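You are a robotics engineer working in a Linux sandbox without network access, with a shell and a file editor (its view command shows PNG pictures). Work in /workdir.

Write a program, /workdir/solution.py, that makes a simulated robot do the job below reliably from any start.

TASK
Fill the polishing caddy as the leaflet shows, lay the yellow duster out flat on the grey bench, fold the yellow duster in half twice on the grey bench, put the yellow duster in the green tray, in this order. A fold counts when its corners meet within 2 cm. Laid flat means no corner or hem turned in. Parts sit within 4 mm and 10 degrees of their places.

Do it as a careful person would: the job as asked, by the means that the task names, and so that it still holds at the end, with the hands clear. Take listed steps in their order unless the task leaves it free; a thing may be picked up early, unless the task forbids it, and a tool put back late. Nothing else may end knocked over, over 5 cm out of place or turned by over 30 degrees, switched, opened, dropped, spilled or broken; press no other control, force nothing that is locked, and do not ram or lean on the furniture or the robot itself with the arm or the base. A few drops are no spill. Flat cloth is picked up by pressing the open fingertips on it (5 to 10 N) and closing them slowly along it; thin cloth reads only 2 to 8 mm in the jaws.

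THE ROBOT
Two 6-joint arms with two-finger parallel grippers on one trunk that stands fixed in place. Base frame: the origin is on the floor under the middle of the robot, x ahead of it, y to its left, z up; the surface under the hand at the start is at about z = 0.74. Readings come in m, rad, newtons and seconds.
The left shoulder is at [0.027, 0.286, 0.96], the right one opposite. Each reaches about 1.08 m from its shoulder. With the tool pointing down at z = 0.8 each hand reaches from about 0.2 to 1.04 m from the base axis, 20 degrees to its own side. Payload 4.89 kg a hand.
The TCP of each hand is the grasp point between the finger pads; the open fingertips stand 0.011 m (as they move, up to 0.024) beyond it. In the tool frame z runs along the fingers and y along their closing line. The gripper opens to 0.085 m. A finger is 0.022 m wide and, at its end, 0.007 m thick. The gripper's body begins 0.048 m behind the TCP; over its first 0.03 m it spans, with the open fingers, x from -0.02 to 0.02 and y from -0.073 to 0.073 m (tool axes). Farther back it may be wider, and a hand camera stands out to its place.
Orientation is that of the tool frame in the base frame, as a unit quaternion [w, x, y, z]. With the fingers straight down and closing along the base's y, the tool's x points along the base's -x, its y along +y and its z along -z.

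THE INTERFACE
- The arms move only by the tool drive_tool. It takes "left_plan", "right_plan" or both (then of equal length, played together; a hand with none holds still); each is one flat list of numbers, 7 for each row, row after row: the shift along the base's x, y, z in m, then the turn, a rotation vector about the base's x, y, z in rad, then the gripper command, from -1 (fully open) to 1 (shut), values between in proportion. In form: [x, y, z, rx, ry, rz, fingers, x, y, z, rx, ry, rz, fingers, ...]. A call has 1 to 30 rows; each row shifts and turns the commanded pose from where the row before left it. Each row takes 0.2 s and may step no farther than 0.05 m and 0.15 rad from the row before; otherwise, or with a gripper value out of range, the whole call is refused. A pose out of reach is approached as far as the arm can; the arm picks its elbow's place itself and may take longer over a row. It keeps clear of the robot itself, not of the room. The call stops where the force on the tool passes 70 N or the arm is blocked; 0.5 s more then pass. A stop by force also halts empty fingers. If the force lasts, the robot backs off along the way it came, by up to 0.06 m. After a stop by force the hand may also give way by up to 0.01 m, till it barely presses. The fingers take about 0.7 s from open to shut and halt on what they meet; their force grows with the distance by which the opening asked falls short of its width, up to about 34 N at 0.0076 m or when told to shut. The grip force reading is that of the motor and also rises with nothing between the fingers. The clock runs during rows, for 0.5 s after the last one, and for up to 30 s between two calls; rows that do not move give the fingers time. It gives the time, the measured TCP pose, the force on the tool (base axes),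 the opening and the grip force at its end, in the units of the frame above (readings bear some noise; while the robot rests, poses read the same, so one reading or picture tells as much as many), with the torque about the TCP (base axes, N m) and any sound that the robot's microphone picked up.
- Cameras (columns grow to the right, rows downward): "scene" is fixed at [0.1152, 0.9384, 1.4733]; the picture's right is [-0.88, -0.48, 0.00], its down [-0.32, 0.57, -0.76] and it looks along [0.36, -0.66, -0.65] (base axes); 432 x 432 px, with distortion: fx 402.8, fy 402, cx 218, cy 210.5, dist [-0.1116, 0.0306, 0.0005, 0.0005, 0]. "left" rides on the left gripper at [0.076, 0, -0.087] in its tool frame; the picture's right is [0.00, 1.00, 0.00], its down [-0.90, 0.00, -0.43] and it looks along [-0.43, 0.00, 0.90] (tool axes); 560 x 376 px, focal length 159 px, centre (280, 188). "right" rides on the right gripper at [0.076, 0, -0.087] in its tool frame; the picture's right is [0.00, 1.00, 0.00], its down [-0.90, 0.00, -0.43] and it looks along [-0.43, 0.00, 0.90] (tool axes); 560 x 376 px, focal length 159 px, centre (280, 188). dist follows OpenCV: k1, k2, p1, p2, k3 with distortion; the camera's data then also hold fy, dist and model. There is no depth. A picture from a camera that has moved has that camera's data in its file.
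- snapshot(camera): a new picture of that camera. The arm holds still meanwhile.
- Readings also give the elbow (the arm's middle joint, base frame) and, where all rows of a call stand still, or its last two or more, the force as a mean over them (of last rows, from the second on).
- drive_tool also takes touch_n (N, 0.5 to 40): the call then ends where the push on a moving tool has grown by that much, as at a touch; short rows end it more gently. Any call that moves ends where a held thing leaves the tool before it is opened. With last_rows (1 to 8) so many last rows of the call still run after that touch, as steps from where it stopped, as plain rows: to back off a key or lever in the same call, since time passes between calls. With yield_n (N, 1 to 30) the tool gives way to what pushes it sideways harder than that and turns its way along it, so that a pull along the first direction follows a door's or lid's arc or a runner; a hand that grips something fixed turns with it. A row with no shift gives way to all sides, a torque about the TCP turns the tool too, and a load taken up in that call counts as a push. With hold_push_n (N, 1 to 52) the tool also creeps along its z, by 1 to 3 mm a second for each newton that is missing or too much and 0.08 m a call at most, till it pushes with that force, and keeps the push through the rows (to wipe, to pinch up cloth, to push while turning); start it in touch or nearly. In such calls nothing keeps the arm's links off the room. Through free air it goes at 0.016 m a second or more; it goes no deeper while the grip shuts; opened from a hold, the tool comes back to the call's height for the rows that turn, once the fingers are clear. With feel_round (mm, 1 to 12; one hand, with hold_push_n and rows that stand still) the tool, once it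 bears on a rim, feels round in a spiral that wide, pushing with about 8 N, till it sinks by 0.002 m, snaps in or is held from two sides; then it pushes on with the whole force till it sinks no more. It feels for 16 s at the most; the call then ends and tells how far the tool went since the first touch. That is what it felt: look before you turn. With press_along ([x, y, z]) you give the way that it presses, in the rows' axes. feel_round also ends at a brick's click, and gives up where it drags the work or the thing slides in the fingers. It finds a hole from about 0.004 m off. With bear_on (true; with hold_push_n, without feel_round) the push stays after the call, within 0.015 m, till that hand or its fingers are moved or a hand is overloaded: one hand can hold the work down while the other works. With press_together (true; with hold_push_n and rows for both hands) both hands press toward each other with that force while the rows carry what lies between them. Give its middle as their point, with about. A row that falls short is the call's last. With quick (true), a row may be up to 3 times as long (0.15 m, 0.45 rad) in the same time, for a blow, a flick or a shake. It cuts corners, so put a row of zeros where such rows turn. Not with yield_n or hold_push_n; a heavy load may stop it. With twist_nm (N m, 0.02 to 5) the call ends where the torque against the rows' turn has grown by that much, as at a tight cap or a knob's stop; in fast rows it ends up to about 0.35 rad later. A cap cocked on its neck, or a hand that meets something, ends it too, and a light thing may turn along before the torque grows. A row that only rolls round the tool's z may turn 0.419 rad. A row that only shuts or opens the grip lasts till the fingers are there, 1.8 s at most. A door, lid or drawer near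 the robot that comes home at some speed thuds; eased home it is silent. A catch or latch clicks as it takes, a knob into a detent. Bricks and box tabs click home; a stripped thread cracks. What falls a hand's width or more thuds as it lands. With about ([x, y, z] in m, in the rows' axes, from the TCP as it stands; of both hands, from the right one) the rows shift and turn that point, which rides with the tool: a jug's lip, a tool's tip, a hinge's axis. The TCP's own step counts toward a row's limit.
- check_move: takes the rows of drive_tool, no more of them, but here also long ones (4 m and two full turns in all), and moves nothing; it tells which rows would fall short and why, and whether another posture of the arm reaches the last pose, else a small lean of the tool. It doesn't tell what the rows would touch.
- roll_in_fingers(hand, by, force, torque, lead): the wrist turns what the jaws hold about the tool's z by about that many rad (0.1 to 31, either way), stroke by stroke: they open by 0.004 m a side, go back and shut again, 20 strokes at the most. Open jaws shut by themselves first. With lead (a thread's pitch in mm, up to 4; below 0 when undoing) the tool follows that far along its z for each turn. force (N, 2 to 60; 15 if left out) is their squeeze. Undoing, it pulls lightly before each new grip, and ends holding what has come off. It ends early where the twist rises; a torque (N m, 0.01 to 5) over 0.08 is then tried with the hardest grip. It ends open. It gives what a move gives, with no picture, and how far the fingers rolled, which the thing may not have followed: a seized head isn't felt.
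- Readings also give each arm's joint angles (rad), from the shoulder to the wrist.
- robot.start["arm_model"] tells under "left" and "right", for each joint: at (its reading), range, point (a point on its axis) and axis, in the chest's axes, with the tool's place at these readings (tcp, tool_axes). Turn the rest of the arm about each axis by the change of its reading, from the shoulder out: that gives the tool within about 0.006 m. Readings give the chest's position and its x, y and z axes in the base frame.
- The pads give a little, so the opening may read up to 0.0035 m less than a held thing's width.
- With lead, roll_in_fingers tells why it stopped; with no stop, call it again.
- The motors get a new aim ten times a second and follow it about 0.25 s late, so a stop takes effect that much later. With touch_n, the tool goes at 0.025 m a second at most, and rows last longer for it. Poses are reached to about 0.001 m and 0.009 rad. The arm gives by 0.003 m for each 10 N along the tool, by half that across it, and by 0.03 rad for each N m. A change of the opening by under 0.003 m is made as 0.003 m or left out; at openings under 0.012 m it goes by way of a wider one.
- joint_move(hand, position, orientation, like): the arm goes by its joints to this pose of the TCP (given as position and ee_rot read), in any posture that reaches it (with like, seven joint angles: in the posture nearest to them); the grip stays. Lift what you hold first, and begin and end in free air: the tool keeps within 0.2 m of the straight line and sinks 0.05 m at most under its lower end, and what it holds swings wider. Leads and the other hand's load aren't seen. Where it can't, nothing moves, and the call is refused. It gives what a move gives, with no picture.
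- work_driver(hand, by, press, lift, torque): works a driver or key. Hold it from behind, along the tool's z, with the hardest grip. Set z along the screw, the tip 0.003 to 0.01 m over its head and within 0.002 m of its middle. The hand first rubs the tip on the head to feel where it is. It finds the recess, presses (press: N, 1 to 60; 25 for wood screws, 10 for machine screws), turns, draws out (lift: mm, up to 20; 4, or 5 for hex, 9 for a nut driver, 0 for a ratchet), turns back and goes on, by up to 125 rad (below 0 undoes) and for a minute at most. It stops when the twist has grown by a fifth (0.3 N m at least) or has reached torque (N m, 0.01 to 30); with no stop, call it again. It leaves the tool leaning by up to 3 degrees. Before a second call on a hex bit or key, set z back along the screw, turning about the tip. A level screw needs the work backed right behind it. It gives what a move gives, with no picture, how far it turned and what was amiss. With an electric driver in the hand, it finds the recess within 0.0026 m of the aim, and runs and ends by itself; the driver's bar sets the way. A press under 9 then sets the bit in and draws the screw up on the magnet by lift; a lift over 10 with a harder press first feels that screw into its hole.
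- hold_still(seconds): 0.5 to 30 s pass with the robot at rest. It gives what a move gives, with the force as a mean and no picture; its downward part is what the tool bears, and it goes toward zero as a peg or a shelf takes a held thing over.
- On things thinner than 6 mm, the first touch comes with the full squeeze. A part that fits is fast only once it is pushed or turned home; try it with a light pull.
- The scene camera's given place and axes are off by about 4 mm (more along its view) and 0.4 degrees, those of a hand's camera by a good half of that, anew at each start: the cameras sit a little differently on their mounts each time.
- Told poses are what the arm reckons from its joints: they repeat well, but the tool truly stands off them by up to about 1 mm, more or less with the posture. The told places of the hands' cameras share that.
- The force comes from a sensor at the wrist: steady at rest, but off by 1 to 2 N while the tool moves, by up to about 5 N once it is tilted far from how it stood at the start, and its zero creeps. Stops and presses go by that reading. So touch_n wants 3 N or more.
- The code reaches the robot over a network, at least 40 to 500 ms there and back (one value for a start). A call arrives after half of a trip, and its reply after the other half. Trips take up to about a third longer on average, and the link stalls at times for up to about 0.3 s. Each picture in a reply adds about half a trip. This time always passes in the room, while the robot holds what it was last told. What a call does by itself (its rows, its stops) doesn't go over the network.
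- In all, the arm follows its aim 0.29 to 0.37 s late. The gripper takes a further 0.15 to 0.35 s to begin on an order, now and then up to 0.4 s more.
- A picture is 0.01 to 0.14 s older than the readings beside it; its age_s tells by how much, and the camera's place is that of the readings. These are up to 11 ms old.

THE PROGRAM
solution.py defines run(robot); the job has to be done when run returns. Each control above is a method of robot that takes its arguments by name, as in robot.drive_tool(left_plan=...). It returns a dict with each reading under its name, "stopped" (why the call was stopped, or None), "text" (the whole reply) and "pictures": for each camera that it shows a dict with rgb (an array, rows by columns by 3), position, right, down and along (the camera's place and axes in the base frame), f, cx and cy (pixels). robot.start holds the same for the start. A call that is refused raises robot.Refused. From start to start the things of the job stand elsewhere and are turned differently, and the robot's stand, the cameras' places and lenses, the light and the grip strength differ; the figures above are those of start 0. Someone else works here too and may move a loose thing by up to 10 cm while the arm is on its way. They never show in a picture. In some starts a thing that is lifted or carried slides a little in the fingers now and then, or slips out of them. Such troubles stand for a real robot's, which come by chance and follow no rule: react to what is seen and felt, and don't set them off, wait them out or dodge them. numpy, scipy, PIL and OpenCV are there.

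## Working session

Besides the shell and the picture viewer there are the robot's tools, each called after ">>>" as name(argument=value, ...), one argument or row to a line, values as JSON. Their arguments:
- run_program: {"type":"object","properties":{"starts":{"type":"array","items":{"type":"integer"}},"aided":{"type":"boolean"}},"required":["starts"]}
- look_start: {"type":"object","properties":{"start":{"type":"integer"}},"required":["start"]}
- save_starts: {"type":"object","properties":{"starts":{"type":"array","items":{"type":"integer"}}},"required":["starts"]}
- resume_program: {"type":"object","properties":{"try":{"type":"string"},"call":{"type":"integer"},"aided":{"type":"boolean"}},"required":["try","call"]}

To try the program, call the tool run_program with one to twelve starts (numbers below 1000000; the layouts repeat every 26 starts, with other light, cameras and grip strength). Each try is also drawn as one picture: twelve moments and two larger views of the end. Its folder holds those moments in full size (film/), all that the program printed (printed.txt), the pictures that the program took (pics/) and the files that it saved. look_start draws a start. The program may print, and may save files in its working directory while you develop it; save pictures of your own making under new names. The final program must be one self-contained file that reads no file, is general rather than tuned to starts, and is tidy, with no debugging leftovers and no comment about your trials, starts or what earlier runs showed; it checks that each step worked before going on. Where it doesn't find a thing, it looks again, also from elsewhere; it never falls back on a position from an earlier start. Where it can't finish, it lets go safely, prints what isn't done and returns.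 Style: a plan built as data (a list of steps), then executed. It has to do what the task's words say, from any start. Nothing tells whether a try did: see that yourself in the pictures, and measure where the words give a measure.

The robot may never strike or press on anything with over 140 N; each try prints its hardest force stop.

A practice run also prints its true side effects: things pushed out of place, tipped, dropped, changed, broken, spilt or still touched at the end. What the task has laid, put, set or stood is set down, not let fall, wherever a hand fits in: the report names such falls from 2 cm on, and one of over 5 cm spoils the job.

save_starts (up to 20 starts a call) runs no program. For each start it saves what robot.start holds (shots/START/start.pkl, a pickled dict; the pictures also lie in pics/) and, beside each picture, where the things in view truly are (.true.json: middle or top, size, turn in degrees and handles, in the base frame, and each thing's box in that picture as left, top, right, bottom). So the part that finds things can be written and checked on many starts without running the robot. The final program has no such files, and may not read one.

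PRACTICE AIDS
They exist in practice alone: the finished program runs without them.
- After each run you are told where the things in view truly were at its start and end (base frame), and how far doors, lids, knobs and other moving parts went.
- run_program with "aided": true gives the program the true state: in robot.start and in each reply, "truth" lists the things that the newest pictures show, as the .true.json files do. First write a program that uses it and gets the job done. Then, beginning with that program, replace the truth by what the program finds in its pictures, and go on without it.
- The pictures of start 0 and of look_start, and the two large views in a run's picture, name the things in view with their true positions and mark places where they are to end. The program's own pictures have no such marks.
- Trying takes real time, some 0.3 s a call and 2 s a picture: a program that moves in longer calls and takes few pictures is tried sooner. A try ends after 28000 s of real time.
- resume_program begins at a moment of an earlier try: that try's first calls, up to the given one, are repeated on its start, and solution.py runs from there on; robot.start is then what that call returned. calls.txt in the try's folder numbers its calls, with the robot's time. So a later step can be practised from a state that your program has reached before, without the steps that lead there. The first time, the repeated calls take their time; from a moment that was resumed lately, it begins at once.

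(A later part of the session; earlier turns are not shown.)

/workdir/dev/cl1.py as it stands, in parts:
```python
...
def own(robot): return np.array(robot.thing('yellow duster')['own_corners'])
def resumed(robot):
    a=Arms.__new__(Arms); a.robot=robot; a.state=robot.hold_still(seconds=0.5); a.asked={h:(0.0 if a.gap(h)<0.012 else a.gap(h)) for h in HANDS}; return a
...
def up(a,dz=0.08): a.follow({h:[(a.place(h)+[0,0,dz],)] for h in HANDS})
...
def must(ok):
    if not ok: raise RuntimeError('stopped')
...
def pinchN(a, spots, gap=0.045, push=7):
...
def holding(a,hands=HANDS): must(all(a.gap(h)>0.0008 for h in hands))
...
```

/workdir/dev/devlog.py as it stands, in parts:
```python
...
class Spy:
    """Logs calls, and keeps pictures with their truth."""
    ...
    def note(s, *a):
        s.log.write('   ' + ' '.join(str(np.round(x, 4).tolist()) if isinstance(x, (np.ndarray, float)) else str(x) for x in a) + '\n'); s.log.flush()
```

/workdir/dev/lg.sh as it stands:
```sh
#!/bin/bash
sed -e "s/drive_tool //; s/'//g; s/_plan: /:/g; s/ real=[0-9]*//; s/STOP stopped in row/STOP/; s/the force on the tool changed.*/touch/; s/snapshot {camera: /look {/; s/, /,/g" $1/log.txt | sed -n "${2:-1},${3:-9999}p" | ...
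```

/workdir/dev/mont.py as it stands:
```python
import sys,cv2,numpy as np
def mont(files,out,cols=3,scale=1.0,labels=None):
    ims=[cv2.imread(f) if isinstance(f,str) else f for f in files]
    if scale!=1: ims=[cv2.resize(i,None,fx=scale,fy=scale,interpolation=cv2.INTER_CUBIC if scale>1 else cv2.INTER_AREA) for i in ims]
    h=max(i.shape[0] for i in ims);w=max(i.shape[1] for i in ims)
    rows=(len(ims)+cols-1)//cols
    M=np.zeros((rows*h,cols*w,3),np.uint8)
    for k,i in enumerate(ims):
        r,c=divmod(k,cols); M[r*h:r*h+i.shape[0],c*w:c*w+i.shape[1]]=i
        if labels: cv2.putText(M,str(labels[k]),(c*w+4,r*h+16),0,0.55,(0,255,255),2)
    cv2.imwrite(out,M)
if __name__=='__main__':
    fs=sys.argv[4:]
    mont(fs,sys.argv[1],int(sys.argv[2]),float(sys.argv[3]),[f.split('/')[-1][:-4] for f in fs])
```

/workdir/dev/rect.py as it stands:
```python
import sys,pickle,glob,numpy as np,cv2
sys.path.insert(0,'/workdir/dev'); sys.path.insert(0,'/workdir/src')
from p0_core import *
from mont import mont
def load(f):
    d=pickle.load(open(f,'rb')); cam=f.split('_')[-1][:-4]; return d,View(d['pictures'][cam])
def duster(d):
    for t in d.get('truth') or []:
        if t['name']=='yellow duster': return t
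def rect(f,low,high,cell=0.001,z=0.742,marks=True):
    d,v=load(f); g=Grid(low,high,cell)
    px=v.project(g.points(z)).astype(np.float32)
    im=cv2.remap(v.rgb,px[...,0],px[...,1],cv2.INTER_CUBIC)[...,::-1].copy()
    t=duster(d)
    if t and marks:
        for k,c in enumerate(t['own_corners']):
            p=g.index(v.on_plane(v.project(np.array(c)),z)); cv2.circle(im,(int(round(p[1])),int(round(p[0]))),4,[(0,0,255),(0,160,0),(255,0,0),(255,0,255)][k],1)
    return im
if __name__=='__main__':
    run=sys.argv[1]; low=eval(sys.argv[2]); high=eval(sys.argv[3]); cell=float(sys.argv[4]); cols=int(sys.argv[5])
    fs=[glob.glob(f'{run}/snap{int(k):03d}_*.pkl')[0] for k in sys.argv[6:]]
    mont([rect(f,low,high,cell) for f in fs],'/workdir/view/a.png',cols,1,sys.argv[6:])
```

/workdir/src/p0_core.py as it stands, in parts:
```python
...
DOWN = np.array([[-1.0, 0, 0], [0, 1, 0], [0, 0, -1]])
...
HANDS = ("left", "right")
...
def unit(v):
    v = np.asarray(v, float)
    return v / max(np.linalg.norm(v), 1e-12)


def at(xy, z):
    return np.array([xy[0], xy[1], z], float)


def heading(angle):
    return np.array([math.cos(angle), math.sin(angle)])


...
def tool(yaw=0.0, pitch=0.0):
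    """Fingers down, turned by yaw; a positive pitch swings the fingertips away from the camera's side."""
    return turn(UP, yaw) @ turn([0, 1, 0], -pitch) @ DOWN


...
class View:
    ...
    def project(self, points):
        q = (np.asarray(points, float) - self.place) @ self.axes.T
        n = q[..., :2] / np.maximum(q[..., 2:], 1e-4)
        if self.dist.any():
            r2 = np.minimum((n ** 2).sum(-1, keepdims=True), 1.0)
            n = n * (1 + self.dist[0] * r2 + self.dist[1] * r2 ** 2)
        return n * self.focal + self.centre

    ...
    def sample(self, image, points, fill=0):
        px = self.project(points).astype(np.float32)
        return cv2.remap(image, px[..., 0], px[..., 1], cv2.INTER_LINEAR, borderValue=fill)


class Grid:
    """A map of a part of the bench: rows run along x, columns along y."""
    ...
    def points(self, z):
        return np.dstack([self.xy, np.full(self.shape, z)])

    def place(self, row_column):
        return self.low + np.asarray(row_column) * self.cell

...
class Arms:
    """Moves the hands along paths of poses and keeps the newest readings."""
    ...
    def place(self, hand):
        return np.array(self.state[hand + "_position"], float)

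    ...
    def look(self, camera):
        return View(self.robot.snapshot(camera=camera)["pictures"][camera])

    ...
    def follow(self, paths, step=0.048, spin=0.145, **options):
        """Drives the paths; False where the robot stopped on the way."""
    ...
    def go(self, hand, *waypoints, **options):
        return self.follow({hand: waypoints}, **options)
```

```bash
cd /workdir; dev/lg.sh runs/015_start1 1 99 200 | grep -v "look {right}"
```

```text
#1 t=166.6 hold_still {seconds: 0.5} 
#2 t= look {left}  snap001 open=1.0 top=0.744 own=[[0.778,0.364,0.741],[0.775,0.047,0.741],[0.46,0.053,0.741],[0.462,0.365,0.741]]
#3 t=171.4 {left:13,right:13} left:p=[0.4877,0.3497,0.7695] F=[0.0,0.1,-0.2] gap=0.0452 gf=0.0 right:p=[0.4865,0.0671,0.7697] F=[0.0,-0.4,-0.2] gap=0.0452 gf=0.0
#4 t=172.8 {left:1,right:1,touch_n: 4} left:p=[0.488,0.351,0.7633] F=[0.0,-0.1,1.5] gap=0.0456 gf=0.5 right:p=[0.4864,0.067,0.7633] F=[0.3,-0.2,-0.3] gap=0.0452 gf=0.0 STOP 1 (left hand): touch
#5 t=180.7 {left:5,right:5,hold_push_n: 7} left:p=[0.4874,0.3507,0.7653] F=[-5.4,-0.4,24.2] gap=0.0027 gf=5.4 right:p=[0.487,0.0676,0.7653] F=[-0.8,-1.3,7.8] gap=0.0035 gf=3.3
#6 t=182.8 {left:3,right:3} left:p=[0.4874,0.3506,0.7761] F=[-0.1,0.2,-0.3] gap=0.0027 gf=6.4 right:p=[0.486,0.0668,0.7737] F=[-0.3,-0.1,-1.3] gap=0.0023 gf=30.1
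#7 t=186.2 {left:12,right:12} left:p=[0.4204,0.3427,1.0507] F=[0.2,0.4,-0.3] gap=0.0027 gf=6.1 right:p=[0.4201,0.0674,1.0498] F=[-0.1,-0.4,-0.8] gap=0.0023 gf=30.3
#8 t=187.7 {left:1,right:1,touch_n: 2} left:p=[0.4205,0.3503,1.0502] F=[0.3,0.2,-0.2] gap=0.0027 gf=6.2 right:p=[0.4204,0.0599,1.05] F=[-0.2,-0.2,-1.2] gap=0.0023 gf=29.6 STOP 1 (right hand): touch
#9 t=191.1 {left:12,right:12} left:p=[0.6619,0.3476,0.8643] F=[-0.2,-0.6,-0.5] gap=0.0027 gf=6.0 right:p=[0.6624,0.0615,0.8648] F=[0.1,-0.6,-0.7] gap=0.0023 gf=29.6
#10 t= look {left}  snap002 open=0.69 top=0.856 own=[[0.452,0.359,0.748],[0.453,0.044,0.743],[0.655,0.047,0.83],[0.656,0.358,0.825]]
#11 t=194.8 {left:12,right:12} left:p=[0.5055,0.3484,0.7729] F=[0.1,0.0,0.0] gap=0.0027 gf=6.0 right:p=[0.5067,0.0624,0.7718] F=[-0.4,0.4,0.0] gap=0.0023 gf=29.9
#12 t= look {left}  snap003 open=0.51 top=0.769 own=[[0.451,0.357,0.75],[0.453,0.044,0.743],[0.493,0.048,0.744],[0.493,0.358,0.742]]
#13 t=196.5 {left:1,right:1,touch_n: 3} left:p=[0.5054,0.3485,0.7673] F=[0.0,-0.3,0.9] gap=0.0027 gf=5.9 right:p=[0.5072,0.0625,0.7664] F=[0.2,-0.2,1.1] gap=0.0023 gf=30.2 STOP 1 (right hand): touch
#14 t=198.0 {left:3,right:3,hold_push_n: 5} left:p=[0.5055,0.3485,0.7668] F=[-0.1,-0.2,3.8] gap=0.0027 gf=6.5 right:p=[0.5073,0.0625,0.766] F=[-0.4,-0.7,4.3] gap=0.0023 gf=30.0
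#15 t=199.7 {left:4,right:4,hold_push_n: 5} left:p=[0.4816,0.3484,0.7654] F=[0.4,-0.2,0.3] gap=0.0425 gf=0.1 right:p=[0.4835,0.062,0.7643] F=[1.4,-0.5,1.7] gap=0.0425 gf=0.1
#16 t=200.9 {left:2,right:2} left:p=[0.4813,0.3484,0.8147] F=[0.0,-0.3,-0.2] gap=0.0425 gf=0.1 right:p=[0.4824,0.0618,0.8134] F=[-0.5,-0.4,-1.5] gap=0.0425 gf=0.0
#17 t= look {left}  snap004 open=0.52 top=0.762 own=[[0.434,0.355,0.749],[0.442,0.044,0.743],[0.455,0.049,0.743],[0.449,0.356,0.743]]
#18 t=204.4 {left:11,right:11} left:p=[0.6711,0.2053,0.9997] F=[0.3,0.4,-0.3] gap=0.085 gf=0.2 right:p=[0.5496,-0.1551,1.0006] F=[-0.2,-0.3,-1.2] gap=0.085 gf=0.0
#19 t= look {left}  snap005 open=0.52 top=0.762 own=[[0.434,0.355,0.749],[0.442,0.044,0.743],[0.455,0.049,0.743],[0.449,0.356,0.743]]
#20 t=207.2 {left:8,right:8} left:p=[0.5722,0.3255,0.7719] F=[0.4,0.1,-0.4] gap=0.0296 gf=0.0 right:p=[0.5723,0.086,0.7723] F=[0.3,-0.4,-0.3] gap=0.03 gf=0.0
#21 t=208.7 {left:1,right:1,touch_n: 3} left:p=[0.5712,0.3252,0.766] F=[-0.1,0.1,2.4] gap=0.0296 gf=0.0 right:p=[0.5722,0.0852,0.766] F=[-0.1,-0.5,-0.6] gap=0.03 gf=0.1 STOP 1 (left hand): touch
#22 t=210.3 {left:4,right:4,hold_push_n: 4} left:p=[0.5921,0.3251,0.766] F=[-0.9,0.2,3.3] gap=0.03 gf=0.1 right:p=[0.5909,0.0851,0.7652] F=[-2.4,0.0,4.4] gap=0.03 gf=0.3
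#23 t=211.6 {left:2,right:2} left:p=[0.5919,0.3252,0.8244] F=[-0.3,0.1,-0.7] gap=0.0296 gf=0.0 right:p=[0.5921,0.0853,0.8223] F=[-0.3,-0.8,-1.5] gap=0.03 gf=0.2
#24 t=214.8 {left:7,right:7} left:p=[0.6715,0.2052,1.0] F=[0.2,0.0,-0.2] gap=0.085 gf=0.0 right:p=[0.5498,-0.1552,1.0007] F=[-0.2,0.3,-0.9] gap=0.085 gf=0.0
#25 t= look {left}  snap006 open=0.53 top=0.76 own=[[0.456,0.358,0.749],[0.461,0.044,0.743],[0.473,0.049,0.743],[0.47,0.358,0.743]]
#26 t=219.1 {left:11,right:11} left:p=[0.4673,0.3193,0.9092] F=[0.2,0.1,-0.3] gap=0.0452 gf=0.1 right:p=[0.6186,0.2535,0.9152] F=[0.1,-0.2,-0.5] gap=0.0452 gf=0.0
#27 t=220.2 {left:5,right:5} left:p=[0.4705,0.3232,0.8796] F=[0.1,0.1,-0.1] gap=0.0452 gf=0.0 right:p=[0.6165,0.2578,0.9068] F=[-0.2,-0.6,-0.5] gap=0.0452 gf=0.0
#28 t=224.1 {left:4,right:4,touch_n: 4} left:p=[0.4738,0.3273,0.8172] F=[0.2,0.2,-0.4] gap=0.0452 gf=0.1 right:p=[0.6103,0.2793,0.8593] F=[0.0,-0.3,-0.3] gap=0.0452 gf=0.0
#29 t=227.1 {left:5,right:5,hold_push_n: 7} left:p=[0.4756,0.3277,0.806] F=[0.2,0.0,-0.7] gap=0.0 gf=22.1 right:p=[0.6083,0.2804,0.8448] F=[0.4,-0.2,-0.5] gap=0.0 gf=21.9
#30 t=228.6 {left:3,right:3} left:p=[0.4753,0.3276,0.8181] F=[0.8,-0.2,-1.0] gap=0.0 gf=22.3 right:p=[0.6072,0.2796,0.8565] F=[-0.3,-0.4,-0.6] gap=0.0 gf=21.6
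   repinch [left,right]
#31 t=230.3 {left:4,right:4} left:p=[0.4765,0.3278,0.819] F=[0.8,0.1,-1.0] gap=0.0449 gf=0.3 right:p=[0.6058,0.2857,0.8497] F=[-0.2,-0.4,-0.5] gap=0.0456 gf=0.0
#32 t=232.1 {left:3,right:3,touch_n: 4} left:p=[0.4766,0.3277,0.7976] F=[0.0,0.4,-0.3] gap=0.0449 gf=0.1 right:p=[0.6037,0.2934,0.8284] F=[0.0,-0.4,-0.4] gap=0.0452 gf=0.1
#33 t=234.6 {left:5,right:5,hold_push_n: 7} left:p=[0.4776,0.3274,0.7902] F=[0.4,0.2,-0.7] gap=0.0 gf=24.3 right:p=[0.6019,0.2938,0.8174] F=[-0.2,-0.1,0.0] gap=0.0 gf=23.9
#34 t=236.1 {left:3,right:3} left:p=[0.4773,0.3275,0.8021] F=[-0.1,0.4,-0.8] gap=0.0 gf=24.1 right:p=[0.602,0.2942,0.8295] F=[0.0,-0.5,-0.9] gap=0.0 gf=24.5
   repinch [left,right]
#35 t=237.8 {left:3,right:3} left:p=[0.4777,0.3236,0.8201] F=[0.3,0.2,-1.2] gap=0.0456 gf=0.0 right:p=[0.6014,0.2957,0.8285] F=[0.0,-0.4,-0.9] gap=0.0452 gf=0.0
#36 t=239.9 {left:2,right:2,touch_n: 4} left:p=[0.4769,0.324,0.7876] F=[0.0,-0.1,-0.5] gap=0.0456 gf=0.0 right:p=[0.5997,0.3012,0.8101] F=[-0.1,0.0,-0.2] gap=0.0452 gf=0.0
#37 t=242.6 {left:5,right:5,hold_push_n: 7} left:p=[0.4788,0.3229,0.7793] F=[0.7,0.5,-0.4] gap=0.0 gf=24.2 right:p=[0.5984,0.3013,0.798] F=[0.0,0.1,-0.3] gap=0.0 gf=23.7
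#38 t=244.1 {left:3,right:3} left:p=[0.4784,0.3234,0.7909] F=[0.1,0.4,-1.3] gap=0.0 gf=24.4 right:p=[0.5982,0.3015,0.8106] F=[-0.4,0.1,-0.6] gap=0.0 gf=23.2
   repinch [left,right]
```

```bash
cd /workdir; python - <<'E'
import sys; sys.path.insert(0,'dev')
from rect import *
r='runs/015_start1/'
ims=[rect(r+'snap005_left.pkl',(0.40,0.0),(0.66,0.42),0.0008),rect(r+'snap006_left.pkl',(0.40,0.0),(0.66,0.42),0.0008)]
for f in ['snap002_left.pkl','snap003_left.pkl','snap004_left.pkl']:
    d,v=load(r+f); im=v.rgb[60:250,130:430,::-1]; ims.append(cv2.resize(im,None,fx=1.75,fy=1.75,interpolation=cv2.INTER_CUBIC))
mont(ims,'view/a.png',3)
E
```

```text
(no output)
```

View /workdir/view/a.png

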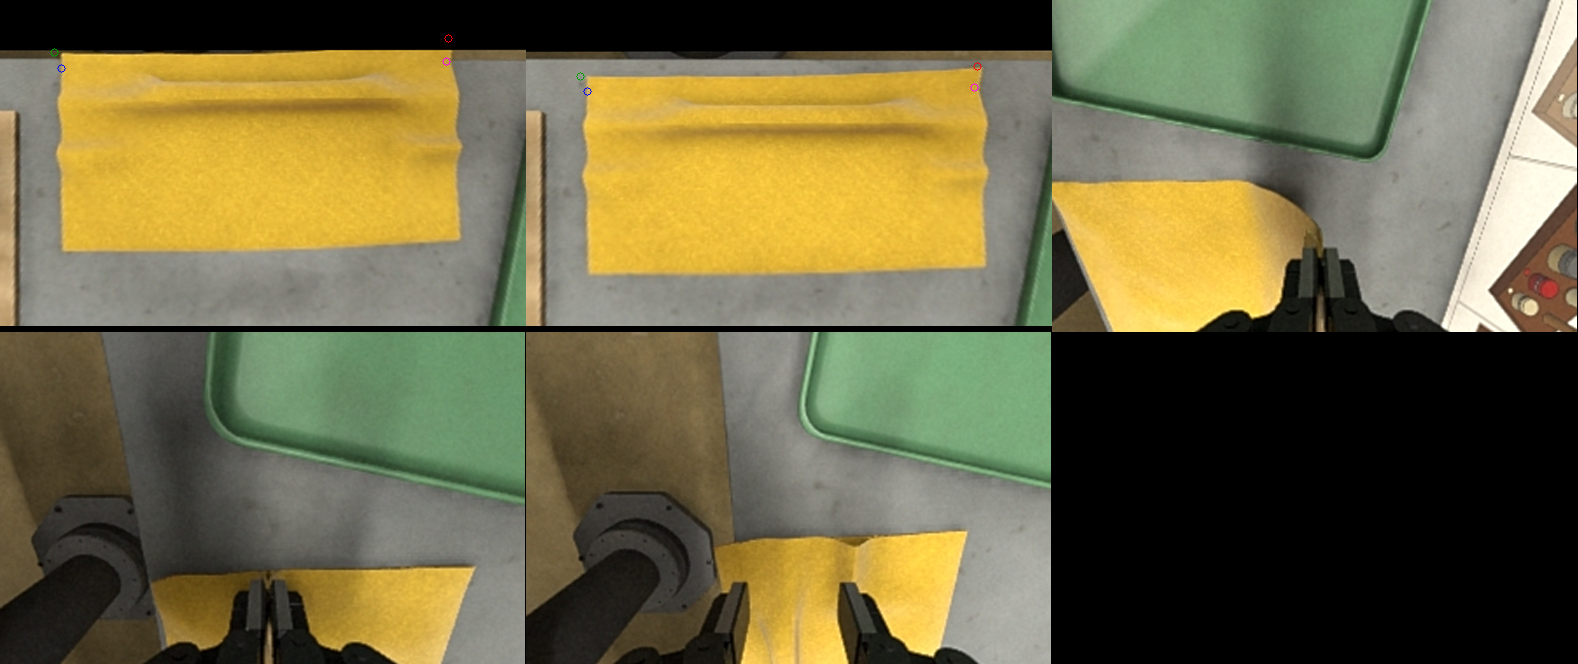

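```bash
cd /workdir; cat > dev/exp9.py <<'E'
def run(robot):
    a=Arms(robot)
    a.follow({'left':[(at([0.55,0.4],0.95),tool(-math.pi/2),0.045)],'right':[(at([0.55,-0.05],0.95),tool(math.pi/2),0.045)]})
    def check(paths):
        rows=a.rows(paths,0.3,0.8)
        r=robot.check_move(**{h+'_plan':sum(v,[]) for h,v in rows.items()})
        return r
    first=True; texts={}
    for sep,lean in ((0.125,0.0),(0.125,0.2),(0.125,0.4),(0.29,0.0),(0.29,0.25)):
      for c in ([0.6,0.1],[0.6,0.21],[0.6,0.33]):
        out=[]
        for ang in (-90,-60,-45,-30,0,30,45,60,90):
            d=heading(math.radians(90+ang)); y=math.radians(ang)
            R={'left':tool(y-math.pi/2,lean),'right':tool(y+math.pi/2,lean)}
            s={'left':1,'right':-1}
            r=check({h:[(at(c+s[h]*d*max(sep,0.3)/2,0.87),R[h]),(at(c+s[h]*d*sep/2,0.765),)] for h in HANDS})
            t=r['text']; key=t[:400]
            if first: print({k:v for k,v in r.items() if k!='pictures'}); first=False
            import re
            key=re.sub(r'[-\d.]+','#',t)[:300]
            if key not in texts: texts[key]=(len(texts),t)
            out.append(texts[key][0])
        print(sep,lean,c,out)
    for k,(n,t) in texts.items(): print(n,t[:420])
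E
cat src/p0_core.py dev/exp9.py > solution.py
```

```text
(no output)
```

>>> run_program(
  starts=[1],
  aided=true,
)

```text
start 1: the program ran to its end; ended at 34 s after 136 calls; force stops 0; side effects: none; picture: runs/016_start1/film.png
truly, at the start (base frame, m): green wax tin middle [0.544, -0.029, 0.767], turned 176.0 degrees; steel wool roll middle [0.498, -0.155, 0.773], turned 41.0 degrees; red touch-up pot middle [0.495, -0.223, 0.769], turned 45.0 degrees; cream touch-up pot middle [0.56, -0.245, 0.769], turned 127.0 degrees; blue polish bottle middle [0.61, -0.05, 0.797], turned -90.0 degrees; orange oil bottle middle [0.581, -0.167, 0.795], turned -157.0 degrees; round dusting brush middle [0.61, -0.21, 0.801], turned -90.0 degrees; yellow duster middle [0.641, 0.199, 0.758], its own corners [[0.705, 0.241, 0.741], [0.737, 0.153, 0.741], [0.605, 0.224, 0.758], [0.604, 0.304, 0.741]], 26% lying open; grey bench top [0.845, 0.2, 0.74], turned -90.0 degrees; duster tray top [0.616, 0.511, 0.744], turned -101.0 degrees; polishing caddy middle [0.74, -0.13, 0.761], turned -90.0 degrees; caddy board middle [0.655, -0.13, 0.751], turned -90.0 degrees; green tray middle [0.616, 0.511, 0.751], turned -101.0 degrees; caddy leaflet middle [0.89, 0.311, 0.873], turned -93.0 degrees
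truly, at the end (base frame, m): green wax tin middle [0.544, -0.029, 0.767], turned 176.0 degrees; steel wool roll middle [0.498, -0.155, 0.773], turned 41.0 degrees; red touch-up pot middle [0.495, -0.223, 0.769], turned 45.0 degrees; cream touch-up pot middle [0.56, -0.245, 0.769], turned 127.0 degrees; blue polish bottle middle [0.61, -0.05, 0.797], turned -90.0 degrees; orange oil bottle middle [0.581, -0.167, 0.795], turned -157.0 degrees; round dusting brush middle [0.61, -0.21, 0.801], turned -90.0 degrees; yellow duster middle [0.641, 0.199, 0.758], its own corners [[0.705, 0.241, 0.741], [0.737, 0.153, 0.741], [0.605, 0.224, 0.758], [0.604, 0.304, 0.741]], 26% lying open; grey bench top [0.845, 0.2, 0.74], turned -90.0 degrees; duster tray top [0.616, 0.511, 0.744], turned -101.0 degrees; green tray middle [0.616, 0.511, 0.751], turned -101.0 degrees; caddy board middle [0.655, -0.13, 0.751], turned -90.0 degrees; polishing caddy middle [0.74, -0.13, 0.761], turned -90.0 degrees; caddy leaflet middle [0.89, 0.311, 0.873], turned -93.0 degrees
0, 0, 0, 4]
0.29 0.25 [0.6, 0.33] [6, 0, 0, 0, 0, 0, 0, 4, 7]
0 every row is in reach
1 left hand would fall short: row 3 (row 3: the arm would meet the other arm; short by 0.013 m and 0.0 rad; another posture of the arm reaches the last pose)
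right hand would fall short: row 3 (row 3: the arm would meet the other arm; short by 0.013 m and 0.0 rad; another posture of the arm reaches the last pose)
2 left hand would fall short: row 3 (row 3: the arm would meet the other arm; short by 0.007 m and 0.0 rad; another posture of the arm reaches the last pose)
right hand would fall short: row 2 (row 2: joint 3 at its end (1 is at the shoulder); short by 0.024 m and 0.105 rad; another posture of the arm reaches the last pose)
3 left hand would fall short: row 2, 3 (row 2: joint 6 at its end (1 is at the shoulder); short by 0.018 m and 0.157 rad; another posture of the arm reaches the last pose)
right hand would fall short: row 3 (row 3: the arm would meet the other arm; short by 0.021 m and 0.0 rad; no clear posture reaches the last pose from here; it does with the tool turned by [0.262, 0.0, 0.0] rad about the base axes)
4 right hand would fall short: row 2, 3 (row 2: joint 3 at its end (1 is at the shoulder); short by 0.042 m and 0.122 rad; no clear posture reaches the last pose from here; it does with the tool turned by [0.454, -0.262, 0.0] rad about the base axes)
5 right hand would fall short: row 2, 3 (row 2: joint 3 at its end (1 is at the shoulder); short by 0.058 m and 0.279 rad; another posture of the arm reaches the last pose)
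6 left hand would fall short: row 2, 3 (row 2: joint 6 at its end (1 is at the shoulder); short by 0.018 m and 0.157 rad; no clear posture reaches the last pose from here; it does with the tool turned by [0.175, -0.192, -0.035] rad about the base axes)
7 right hand would fall short: row 2, 3 (row 2: joint 3 at its end (1 is at the shoulder); short by 0.139 m and 0.506 rad; no clear posture reaches the last pose from here)
8 left hand would fall short: row 3, 4 (row 3: joint 6 at its end (1 is at the shoulder); short by 0.018 m and 0.157 rad; another posture of the arm reaches the last pose)
9 right hand would fall short: row 2, 3, 4 (row 2: joint 3 at its end (1 is at the shoulder); short by 0.012 m and 0.035 rad; no clear posture reaches the last pose from here)
10 right hand would fall short: row 2 (row 2: joint 3 at its end (1 is at the shoulder); short by 0.005 m and 0.017 rad; another posture of the arm reaches the last pose)
```

```bash
cd /workdir; head -16 runs/016_start1/printed.txt | cut -c1-300
```

```text
{'stopped': None, 'text': 'every row is in reach', 'every row is in reach': '', 'truth': [{'name': 'green wax tin', 'centre': [0.544, -0.029, 0.767], 'size': [0.052, 0.052, 0.036], 'yaw': 176.0, 'tilt': 0, 'foot_top_z': [0.749, 0.785]}, {'name': 'steel wool roll', 'centre': [0.498, -0.155, 0.773], '
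0.125 0.0 [0.6, 0.1] [0, 0, 0, 0, 0, 0, 0, 0, 1]
0.125 0.0 [0.6, 0.21] [1, 1, 0, 0, 0, 0, 0, 0, 2]
0.125 0.0 [0.6, 0.33] [3, 1, 0, 0, 0, 0, 0, 4, 4]
0.125 0.2 [0.6, 0.1] [0, 0, 0, 0, 0, 0, 0, 0, 0]
0.125 0.2 [0.6, 0.21] [0, 0, 0, 0, 0, 0, 0, 0, 5]
0.125 0.2 [0.6, 0.33] [6, 0, 0, 0, 0, 0, 0, 4, 7]
0.125 0.4 [0.6, 0.1] [1, 0, 0, 0, 0, 0, 0, 0, 5]
0.125 0.4 [0.6, 0.21] [1, 0, 0, 0, 0, 0, 0, 0, 4]
0.125 0.4 [0.6, 0.33] [8, 0, 0, 0, 0, 0, 0, 4, 9]
0.29 0.0 [0.6, 0.1] [0, 0, 0, 0, 0, 0, 0, 0, 0]
0.29 0.0 [0.6, 0.21] [0, 0, 0, 0, 0, 0, 0, 0, 4]
0.29 0.0 [0.6, 0.33] [6, 0, 0, 0, 0, 0, 0, 4, 7]
0.29 0.25 [0.6, 0.1] [0, 0, 0, 0, 0, 0, 0, 0, 10]
0.29 0.25 [0.6, 0.21] [0, 0, 0, 0, 0, 0, 0, 0, 4]
0.29 0.25 [0.6, 0.33] [6, 0, 0, 0, 0, 0, 0, 4, 7]
```

```bash
cd /workdir; cat >> dev/cl1.py <<'E'
def box(v,front,yc):
    g=Grid((front-0.03,yc-0.25),(front+0.42,yc+0.5),0.001)
    c=v.colour; y=(np.minimum(c[...,0],c[...,1]*1.25)-c[...,2])/np.maximum(c[...,0],0.15)
    y=(y*((v.hue>35)&(v.hue<65)&(v.val>0.25))).astype(np.float32)
    m=(v.sample(y,g.points(0.744))>0.35).astype(np.uint8)
    cs,_=cv2.findContours(m,cv2.RETR_EXTERNAL,cv2.CHAIN_APPROX_NONE)
    return g.place(cv2.boxPoints(cv2.minAreaRect(max(cs,key=cv2.contourArea)))[:,::-1])
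def topv(a,robot,front,yc):
    a.follow({'left':[(at([front+0.18,yc],1.0),DOWN,0.085)],'right':[(at([front+0.1,yc-0.36],1.0),DOWN,0.085)]})
    b=box(a.look('left'),front,yc); robot.note('box',b); return b
E
cat > dev/exp10.py <<'E'
def run(robot):
    robot=Spy(robot); a=resumed(robot)
    front=0.45; yc=0.205
    b=topv(a,robot,front,yc); b=b[np.argsort(-b[:,1])]
    l,r=b[:2].mean(0),b[2:].mean(0); h=unit(l-r); a.into=np.zeros(2)
    R=tool(math.atan2(h[1],h[0])-math.pi)
    pinchN(a,{'left':(l-h*0.014,R),'right':(r+h*0.014,R)})
    s=np.linalg.norm(a.place('left')-a.place('right')); Y={'left':yc+s/2-0.002,'right':yc-s/2+0.002}; R=tool(-math.pi/2)
    must(a.follow({k:[(at([a.place(k)[0],Y[k]],0.86),R),(at([front+0.22,Y[k]],0.925),),(at([front+0.29,Y[k]],0.925),),(None,)] for k in HANDS},step=0.03))
    holding(a); a.look('left')
    must(a.follow({k:[(at([front+0.20,Y[k]],0.875),),(at([front+0.10,Y[k]],0.785),),(at([front+0.045,Y[k]],0.772),)] for k in HANDS},step=0.03))
    a.look('left')
    a.follow({h:[(None,None,0.03),(None,)] for h in HANDS}); up(a,0.06)
    b=topv(a,robot,front,yc); b=b[np.argsort(-b[:,0])]
    f,n=b[:2].mean(0),b[2:].mean(0); h=unit(f-n); y=math.atan2(h[1],h[0])
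    sp={'left':(f-h*0.018,tool(y,-0.2)),'right':(n+h*0.018,tool(y,0.2))}
    a.follow({k:[(at(q+(h if k=='left' else -h)*0.05,0.9),R,0.05)] for k,(q,R) in sp.items()})
    pinchN(a,sp,0.05)
    s=np.linalg.norm(a.place('left')-a.place('right')); xm=front+0.12; X={'left':xm+s/2-0.001,'right':xm-s/2+0.001}; R={'left':tool(0,-0.2),'right':tool(0,0.2)}
    must(a.follow({k:[(at([X[k],a.place(k)[1]],0.86),R[k]),(at([X[k],yc+0.05],0.925),),(at([X[k],yc+0.12],0.925),),(None,)] for k in HANDS},step=0.03))
    holding(a); a.look('scene')
    must(a.follow({k:[(at([X[k],yc+0.03],0.875),),(at([X[k],yc-0.07],0.787),),(at([X[k],yc-0.11],0.776),)] for k in HANDS},step=0.03))
    a.look('right')
    a.follow({h:[(None,None,0.035),(None,)] for h in HANDS}); up(a,0.06)
    a.follow({'right':[(at([front+0.0,yc-0.3],0.98),)]})
    b=topv(a,robot,front,yc)
E
cat src/p0_core.py dev/devlog.py dev/cl1.py dev/exp10.py > solution.py
```

```text
(no output)
```

>>> resume_program(
  try="014_start1",
  call=77,
  aided=true,
)

```text
start 1: the program ran to its end; ended at 226 s after 29 calls; force stops 0; side effects: none; picture: runs/017_start1/film.png
truly, at the start (base frame, m): green wax tin middle [0.544, -0.029, 0.767], turned 176.0 degrees; steel wool roll middle [0.498, -0.155, 0.773], turned 41.0 degrees; red touch-up pot middle [0.495, -0.223, 0.769], turned 45.0 degrees; cream touch-up pot middle [0.56, -0.245, 0.769], turned 127.0 degrees; blue polish bottle middle [0.61, -0.05, 0.797], turned -90.0 degrees; orange oil bottle middle [0.581, -0.167, 0.795], turned -157.0 degrees; round dusting brush middle [0.61, -0.21, 0.801], turned -90.0 degrees; yellow duster middle [0.641, 0.199, 0.758], its own corners [[0.705, 0.241, 0.741], [0.737, 0.153, 0.741], [0.605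, 0.224, 0.758], [0.604, 0.304, 0.741]], 26% lying open; grey bench top [0.845, 0.2, 0.74], turned -90.0 degrees; duster tray top [0.616, 0.511, 0.744], turned -101.0 degrees; polishing caddy middle [0.74, -0.13, 0.761], turned -90.0 degrees; caddy board middle [0.655, -0.13, 0.751], turned -90.0 degrees; green tray middle [0.616, 0.511, 0.751], turned -101.0 degrees; caddy leaflet middle [0.89, 0.311, 0.873], turned -93.0 degrees
truly, at the end (base frame, m): green wax tin middle [0.544, -0.029, 0.767], turned 176.0 degrees; steel wool roll middle [0.498, -0.155, 0.773], turned 41.0 degrees; red touch-up pot middle [0.495, -0.223, 0.769], turned 45.0 degrees; cream touch-up pot middle [0.56, -0.245, 0.769], turned 127.0 degrees; blue polish bottle middle [0.61, -0.05, 0.797], turned -90.0 degrees; orange oil bottle middle [0.581, -0.167, 0.795], turned -157.0 degrees; round dusting brush middle [0.61, -0.21, 0.801], turned -90.0 degrees; yellow duster middle [0.574, 0.157, 0.745], its own corners [[0.658, 0.221, 0.741], [0.651, 0.219, 0.742], [0.633, 0.248, 0.741], [0.643, 0.239, 0.747]], 28% lying open; grey bench top [0.845, 0.2, 0.74], turned -90.0 degrees; duster tray top [0.616, 0.511, 0.744], turned -101.0 degrees; caddy board middle [0.655, -0.13, 0.751], turned -90.0 degrees; polishing caddy middle [0.74, -0.13, 0.761], turned -90.0 degrees; caddy leaflet middle [0.89, 0.311, 0.873], turned -93.0 degrees; green tray middle [0.616, 0.511, 0.751], turned -101.0 degrees
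```

```bash
cd /workdir; dev/lg.sh runs/017_start1 1 99 200
```

```text
#1 t=166.6 hold_still {seconds: 0.5} 
#2 t=168.6 {left:1,right:1} left:p=[0.6289,0.2049,0.9996] F=[0.4,0.0,0.2] gap=0.085 gf=0.0 right:p=[0.5503,-0.1547,1.0] F=[0.3,-0.6,-0.4] gap=0.085 gf=0.2
#3 t= look {left}  snap001 open=1.0 top=0.744 own=[[0.778,0.364,0.741],[0.775,0.047,0.741],[0.46,0.053,0.741],[0.462,0.365,0.741]]
   box [[0.7751,0.0496],[0.456,0.0554],[0.4617,0.3706],[0.7809,0.3648]]
#4 t=172.5 {left:13,right:13} left:p=[0.6214,0.3525,0.7701] F=[0.0,0.1,-0.2] gap=0.0452 gf=0.0 right:p=[0.6158,0.0664,0.77] F=[0.1,-0.4,-0.2] gap=0.0452 gf=0.1
#5 t=174.0 {left:1,right:1,touch_n: 4} left:p=[0.621,0.3532,0.7636] F=[-0.2,0.0,1.1] gap=0.0452 gf=0.4 right:p=[0.6163,0.0664,0.7629] F=[-0.4,-0.1,1.6] gap=0.0452 gf=0.1 STOP 1 (right hand): touch
#6 t=182.1 {left:5,right:5,hold_push_n: 7} left:p=[0.6207,0.3529,0.7655] F=[-0.6,0.3,6.9] gap=0.0027 gf=11.8 right:p=[0.6165,0.0669,0.7649] F=[-1.2,-1.1,7.6] gap=0.0027 gf=7.3
#7 t=183.5 {left:3,right:3} left:p=[0.621,0.3528,0.7748] F=[0.2,0.2,-0.5] gap=0.0027 gf=11.5 right:p=[0.6166,0.0669,0.7733] F=[0.1,-0.3,-1.1] gap=0.0027 gf=6.8
#8 t=186.4 {left:10,right:10} left:p=[0.74,0.3461,0.9246] F=[0.0,0.1,-0.3] gap=0.0027 gf=11.7 right:p=[0.739,0.063,0.9253] F=[-0.6,-0.1,-0.7] gap=0.0027 gf=7.6
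#9 t= look {left}  snap002 open=0.1 top=0.916 own=[[0.747,0.359,0.759],[0.749,0.044,0.759],[0.743,0.043,0.76],[0.747,0.356,0.757]]
#10 t=189.8 {left:11,right:11} left:p=[0.4954,0.3464,0.7729] F=[0.3,0.8,0.2] gap=0.0027 gf=11.7 right:p=[0.4956,0.0646,0.772] F=[0.3,-0.5,-0.3] gap=0.0027 gf=7.0
#11 t= look {left}  snap003 open=0.49 top=0.764 own=[[0.637,0.363,0.742],[0.639,0.045,0.742],[0.635,0.044,0.741],[0.635,0.361,0.741]]
#12 t=192.0 {left:2,right:2} left:p=[0.495,0.346,0.7731] F=[0.0,0.6,-0.2] gap=0.0296 gf=0.1 right:p=[0.4957,0.0645,0.772] F=[0.2,0.1,-0.8] gap=0.0296 gf=0.0
#13 t=193.3 {left:2,right:2} left:p=[0.4952,0.3464,0.8327] F=[0.1,-0.2,-0.3] gap=0.0296 gf=0.0 right:p=[0.4954,0.0645,0.8318] F=[-0.1,-0.2,-1.0] gap=0.0296 gf=0.1
#14 t=196.3 {left:11,right:11} left:p=[0.63,0.2046,0.9993] F=[0.0,-0.2,-0.3] gap=0.085 gf=0.1 right:p=[0.5505,-0.1556,1.0004] F=[-0.1,0.0,-1.1] gap=0.085 gf=0.0
#15 t= look {left}  snap004 open=0.51 top=0.751 own=[[0.637,0.363,0.742],[0.639,0.045,0.742],[0.635,0.044,0.741],[0.635,0.361,0.741]]
   box [[0.481,0.047],[0.4799,0.3655],[0.6399,0.3661],[0.641,0.0475]]
#16 t=199.6 {left:9,right:9} left:p=[0.6725,0.2075,0.9005] F=[-0.6,-0.1,0.1] gap=0.0503 gf=0.1 right:p=[0.4482,0.2063,0.8992] F=[-0.1,-1.2,-1.1] gap=0.0503 gf=0.0
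#17 t=201.3 {left:4,right:4} left:p=[0.6227,0.2057,0.7704] F=[-0.5,0.1,0.1] gap=0.0503 gf=0.0 right:p=[0.4995,0.2065,0.7702] F=[-0.2,-0.8,-1.2] gap=0.0503 gf=0.1
#18 t=202.7 {left:1,right:1,touch_n: 4} left:p=[0.6226,0.2065,0.7651] F=[-0.2,-0.1,2.6] gap=0.0503 gf=0.1 right:p=[0.4989,0.2059,0.7638] F=[0.1,-0.7,0.4] gap=0.0503 gf=0.2 STOP 1 (left hand): touch
#19 t=210.6 {left:5,right:5,hold_push_n: 7} left:p=[0.6228,0.2075,0.7678] F=[-1.7,0.8,7.7] gap=0.0031 gf=13.7 right:p=[0.5,0.2065,0.7668] F=[0.9,-1.1,7.2] gap=0.0094 gf=30.2
#20 t=212.1 {left:3,right:3} left:p=[0.6228,0.2068,0.7777] F=[-0.4,0.1,0.0] gap=0.0027 gf=12.9 right:p=[0.499,0.2057,0.7738] F=[0.3,-0.9,-1.9] gap=0.009 gf=28.7
#21 t=214.9 {left:10,right:10} left:p=[0.6308,0.3249,0.9248] F=[0.1,0.2,0.1] gap=0.0027 gf=12.3 right:p=[0.5094,0.3249,0.925] F=[-0.2,-0.8,-1.8] gap=0.0066 gf=22.2
#22 t= look {scene}  snap005 open=0.07 top=0.919 own=[[0.655,0.33,0.774],[0.644,0.309,0.762],[0.633,0.327,0.744],[0.644,0.34,0.76]]
#23 t=218.4 {left:11,right:11} left:p=[0.6311,0.0945,0.7764] F=[0.2,-0.1,2.4] gap=0.0027 gf=12.3 right:p=[0.5087,0.0954,0.7766] F=[0.5,0.3,-1.2] gap=0.0066 gf=22.7
#24 t= look {right}  snap006 open=0.26 top=0.775 own=[[0.659,0.219,0.741],[0.653,0.217,0.741],[0.634,0.247,0.741],[0.645,0.237,0.747]]
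#25 t=220.6 {left:2,right:2} left:p=[0.6308,0.0947,0.7758] F=[0.0,0.0,0.4] gap=0.0347 gf=0.1 right:p=[0.5087,0.0953,0.7765] F=[0.6,0.1,-1.3] gap=0.0347 gf=0.0
#26 t=221.9 {left:2,right:2} left:p=[0.6306,0.0949,0.8363] F=[-0.4,0.7,0.2] gap=0.0347 gf=0.1 right:p=[0.5087,0.0952,0.8359] F=[0.2,-0.7,-2.1] gap=0.0347 gf=0.0
#27 t=224.0 {right:6} right:p=[0.4506,-0.0951,0.9806] F=[0.3,-0.8,-1.6] gap=0.0347 gf=0.0
#28 t=225.8 {left:5,right:5} left:p=[0.6299,0.2053,1.0003] F=[0.1,0.3,-0.5] gap=0.085 gf=0.0 right:p=[0.5494,-0.1547,1.0003] F=[-0.6,-0.2,-1.0] gap=0.085 gf=0.1
#29 t= look {left}  snap007 open=0.28 top=0.771 own=[[0.658,0.221,0.741],[0.651,0.219,0.742],[0.633,0.248,0.741],[0.643,0.239,0.747]]
   box [[0.492,0.072],[0.492,0.252],[0.658,0.252],[0.658,0.072]]
```

```bash
cd /workdir; python - <<'E'
import sys; sys.path.insert(0,'dev')
from rect import *
r='runs/017_start1/'
ims=[rect(r+'snap004_left.pkl',(0.44,0.0),(0.70,0.42),0.0008),rect(r+'snap007_left.pkl',(0.44,0.0),(0.70,0.42),0.0008)]
d,v=load(r+'snap005_scene.pkl'); p=v.project(np.array([0.57,0.325,0.85])).astype(int); ims.append(cv2.resize(v.rgb[p[1]-70:p[1]+70,p[0]-80:p[0]+80,::-1],None,fx=2.4,fy=2.4,interpolation=cv2.INTER_CUBIC))
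mont(ims,'view/a.png',3)
E
```

```text
(no output)
```

View /workdir/view/a.png

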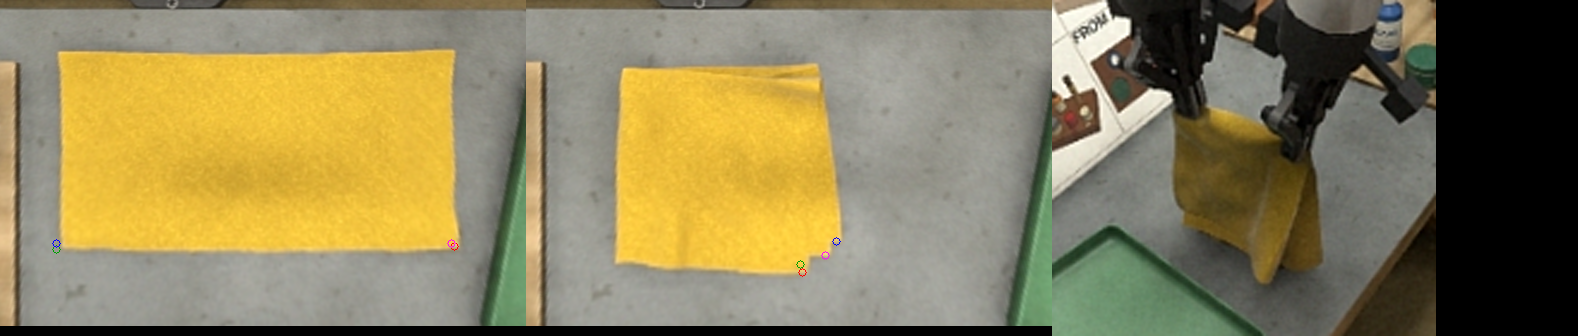

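```bash
cd /workdir; grep -n "196\.[0-9] s" runs/017_start1/calls.txt; cat > dev/exp11.py <<'E'
def run(robot):
    robot=Spy(robot); a=resumed(robot); h='left'
    def trial(y,gap,push,lean,rows=2,inset=0.018):
        q=[0.638-inset,y]
        a.go(h,(at(q,0.81),tool(0,-lean),gap),(at(q,0.772 if gap<0.06 else 0.766),))
        a.go(h,(at(q,0.745),),touch_n=4); z0=a.place(h)[2]; t=a.state['time']
        a.go(h,(None,),(None,),*[(None,None,gap*(1-(k+1)/rows)) for k in range(rows)],(None,),hold_push_n=push)
        s=a.state; r=[(y,gap,push,lean,rows),'dt %.1f'%(s['time']-t),'z %.4f %.4f'%(z0,a.place(h)[2]),'gap',s['left_finger_gap'],'gf',s['left_grasp_force']]
        a.go(h,(at(q,0.785),),(None,),(None,)); s=a.state
        a.look('left'); o=own(robot)
        r+=['lifted',s['left_finger_gap'],s['left_grasp_force'],'y',o[:,1].tolist()]
        a.go(h,(at(q,0.772),)); a.go(h,(at(q,0.755),),touch_n=3)
        a.go(h,(None,),(None,),(None,None,gap*0.5),(None,None,gap),(None,),hold_push_n=6)
        a.go(h,(at(q,0.81),)); a.look('left'); o=own(robot)
        print(*r,'after',o[:,1].tolist())
    trial(0.205,0.05,7,0)
    trial(0.13,0.08,7,0)
    trial(0.28,0.05,12,0)
    trial(0.205,0.08,12,0)
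    trial(0.13,0.05,4,0)
    trial(0.28,0.08,7,0.2)
    trial(0.205,0.065,10,0,6)
    trial(0.15,0.065,18,0)
    topv(a,robot,0.45,0.205)
E
cat src/p0_core.py dev/devlog.py dev/cl1.py dev/exp11.py > solution.py
```

```text
91:91 196.3 s drive_tool
92:92 196.6 s snapshot
```

>>> resume_program(
  try="017_start1",
  call=91,
  aided=true,
)

```text
start 1: the program ran to its end; ended at 344 s after 83 calls; force stops 0; side effects: none; picture: runs/018_start1/film.png
truly, at the start (base frame, m): green wax tin middle [0.544, -0.029, 0.767], turned 176.0 degrees; steel wool roll middle [0.498, -0.155, 0.773], turned 41.0 degrees; red touch-up pot middle [0.495, -0.223, 0.769], turned 45.0 degrees; cream touch-up pot middle [0.56, -0.245, 0.769], turned 127.0 degrees; blue polish bottle middle [0.61, -0.05, 0.797], turned -90.0 degrees; orange oil bottle middle [0.581, -0.167, 0.795], turned -157.0 degrees; round dusting brush middle [0.61, -0.21, 0.801], turned -90.0 degrees; yellow duster middle [0.641, 0.199, 0.758], its own corners [[0.705, 0.241, 0.741], [0.737, 0.153, 0.741], [0.605, 0.224, 0.758], [0.604, 0.304, 0.741]], 26% lying open; grey bench top [0.845, 0.2, 0.74], turned -90.0 degrees; duster tray top [0.616, 0.511, 0.744], turned -101.0 degrees; polishing caddy middle [0.74, -0.13, 0.761], turned -90.0 degrees; caddy board middle [0.655, -0.13, 0.751], turned -90.0 degrees; green tray middle [0.616, 0.511, 0.751], turned -101.0 degrees; caddy leaflet middle [0.89, 0.311, 0.873], turned -93.0 degrees
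truly, at the end (base frame, m): green wax tin middle [0.544, -0.029, 0.767], turned 176.0 degrees; steel wool roll middle [0.498, -0.155, 0.773], turned 41.0 degrees; red touch-up pot middle [0.495, -0.223, 0.769], turned 45.0 degrees; cream touch-up pot middle [0.56, -0.245, 0.769], turned 127.0 degrees; blue polish bottle middle [0.61, -0.05, 0.797], turned -90.0 degrees; orange oil bottle middle [0.581, -0.167, 0.795], turned -157.0 degrees; round dusting brush middle [0.61, -0.21, 0.801], turned -90.0 degrees; yellow duster middle [0.595, 0.197, 0.748], its own corners [[0.672, 0.269, 0.741], [0.68, 0.103, 0.75], [0.676, 0.087, 0.741], [0.674, 0.303, 0.743]], 40% lying open; duster tray top [0.616, 0.511, 0.744], turned -101.0 degrees; caddy board middle [0.655, -0.13, 0.751], turned -90.0 degrees; polishing caddy middle [0.74, -0.13, 0.761], turned -90.0 degrees; caddy leaflet middle [0.89, 0.311, 0.873], turned -93.0 degrees; green tray middle [0.616, 0.511, 0.751], turned -101.0 degrees
(0.205, 0.05, 7, 0, 2) dt 7.9 z 0.7635 0.7665 gap 0.0039 gf 4.1 lifted 0.0023 30.0 y [0.343, 0.07, 0.053, 0.353] after [0.35, 0.065, 0.048, 0.36]
(0.13, 0.08, 7, 0, 2) dt 4.4 z 0.7556 0.7665 gap 0.0051 gf 29.6 lifted 0.0051 30.2 y [0.311, 0.103, 0.093, 0.326] after [0.317, 0.079, 0.066, 0.332]
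(0.28, 0.05, 12, 0, 2) dt 7.7 z 0.7631 0.7663 gap 0.0062 gf 4.2 lifted 0.002 29.8 y [0.288, 0.078, 0.065, 0.318] after [0.323, 0.078, 0.065, 0.342]
(0.205, 0.08, 12, 0, 2) dt 5.1 z 0.7555 0.7662 gap 0.0039 gf 29.6 lifted 0.0035 29.8 y [0.269, 0.097, 0.079, 0.297] after [0.295, 0.097, 0.078, 0.321]
(0.13, 0.05, 4, 0, 2) dt 4.1 z 0.7638 0.7669 gap 0.0101 gf 28.0 lifted 0.0101 27.1 y [0.299, 0.12, 0.1, 0.325] after [0.299, 0.103, 0.075, 0.325]
(0.28, 0.08, 7, 0.2, 2) dt 4.9 z 0.7566 0.7682 gap 0.0082 gf 28.6 lifted 0.0043 17.9 y [0.278, 0.087, 0.065, 0.294] after [0.275, 0.087, 0.065, 0.293]
(0.205, 0.065, 10, 0, 6) dt 4.8 z 0.7595 0.7659 gap 0.0039 gf 29.9 lifted 0.0039 29.7 y [0.265, 0.12, 0.094, 0.299] after [0.265, 0.098, 0.074, 0.299]
(0.15, 0.065, 18, 0, 2) dt 8.4 z 0.7598 0.7659 gap 0.0039 gf 10.8 lifted 0.0035 10.2 y [0.269, 0.116, 0.113, 0.303] after [0.269, 0.104, 0.087, 0.303]
```

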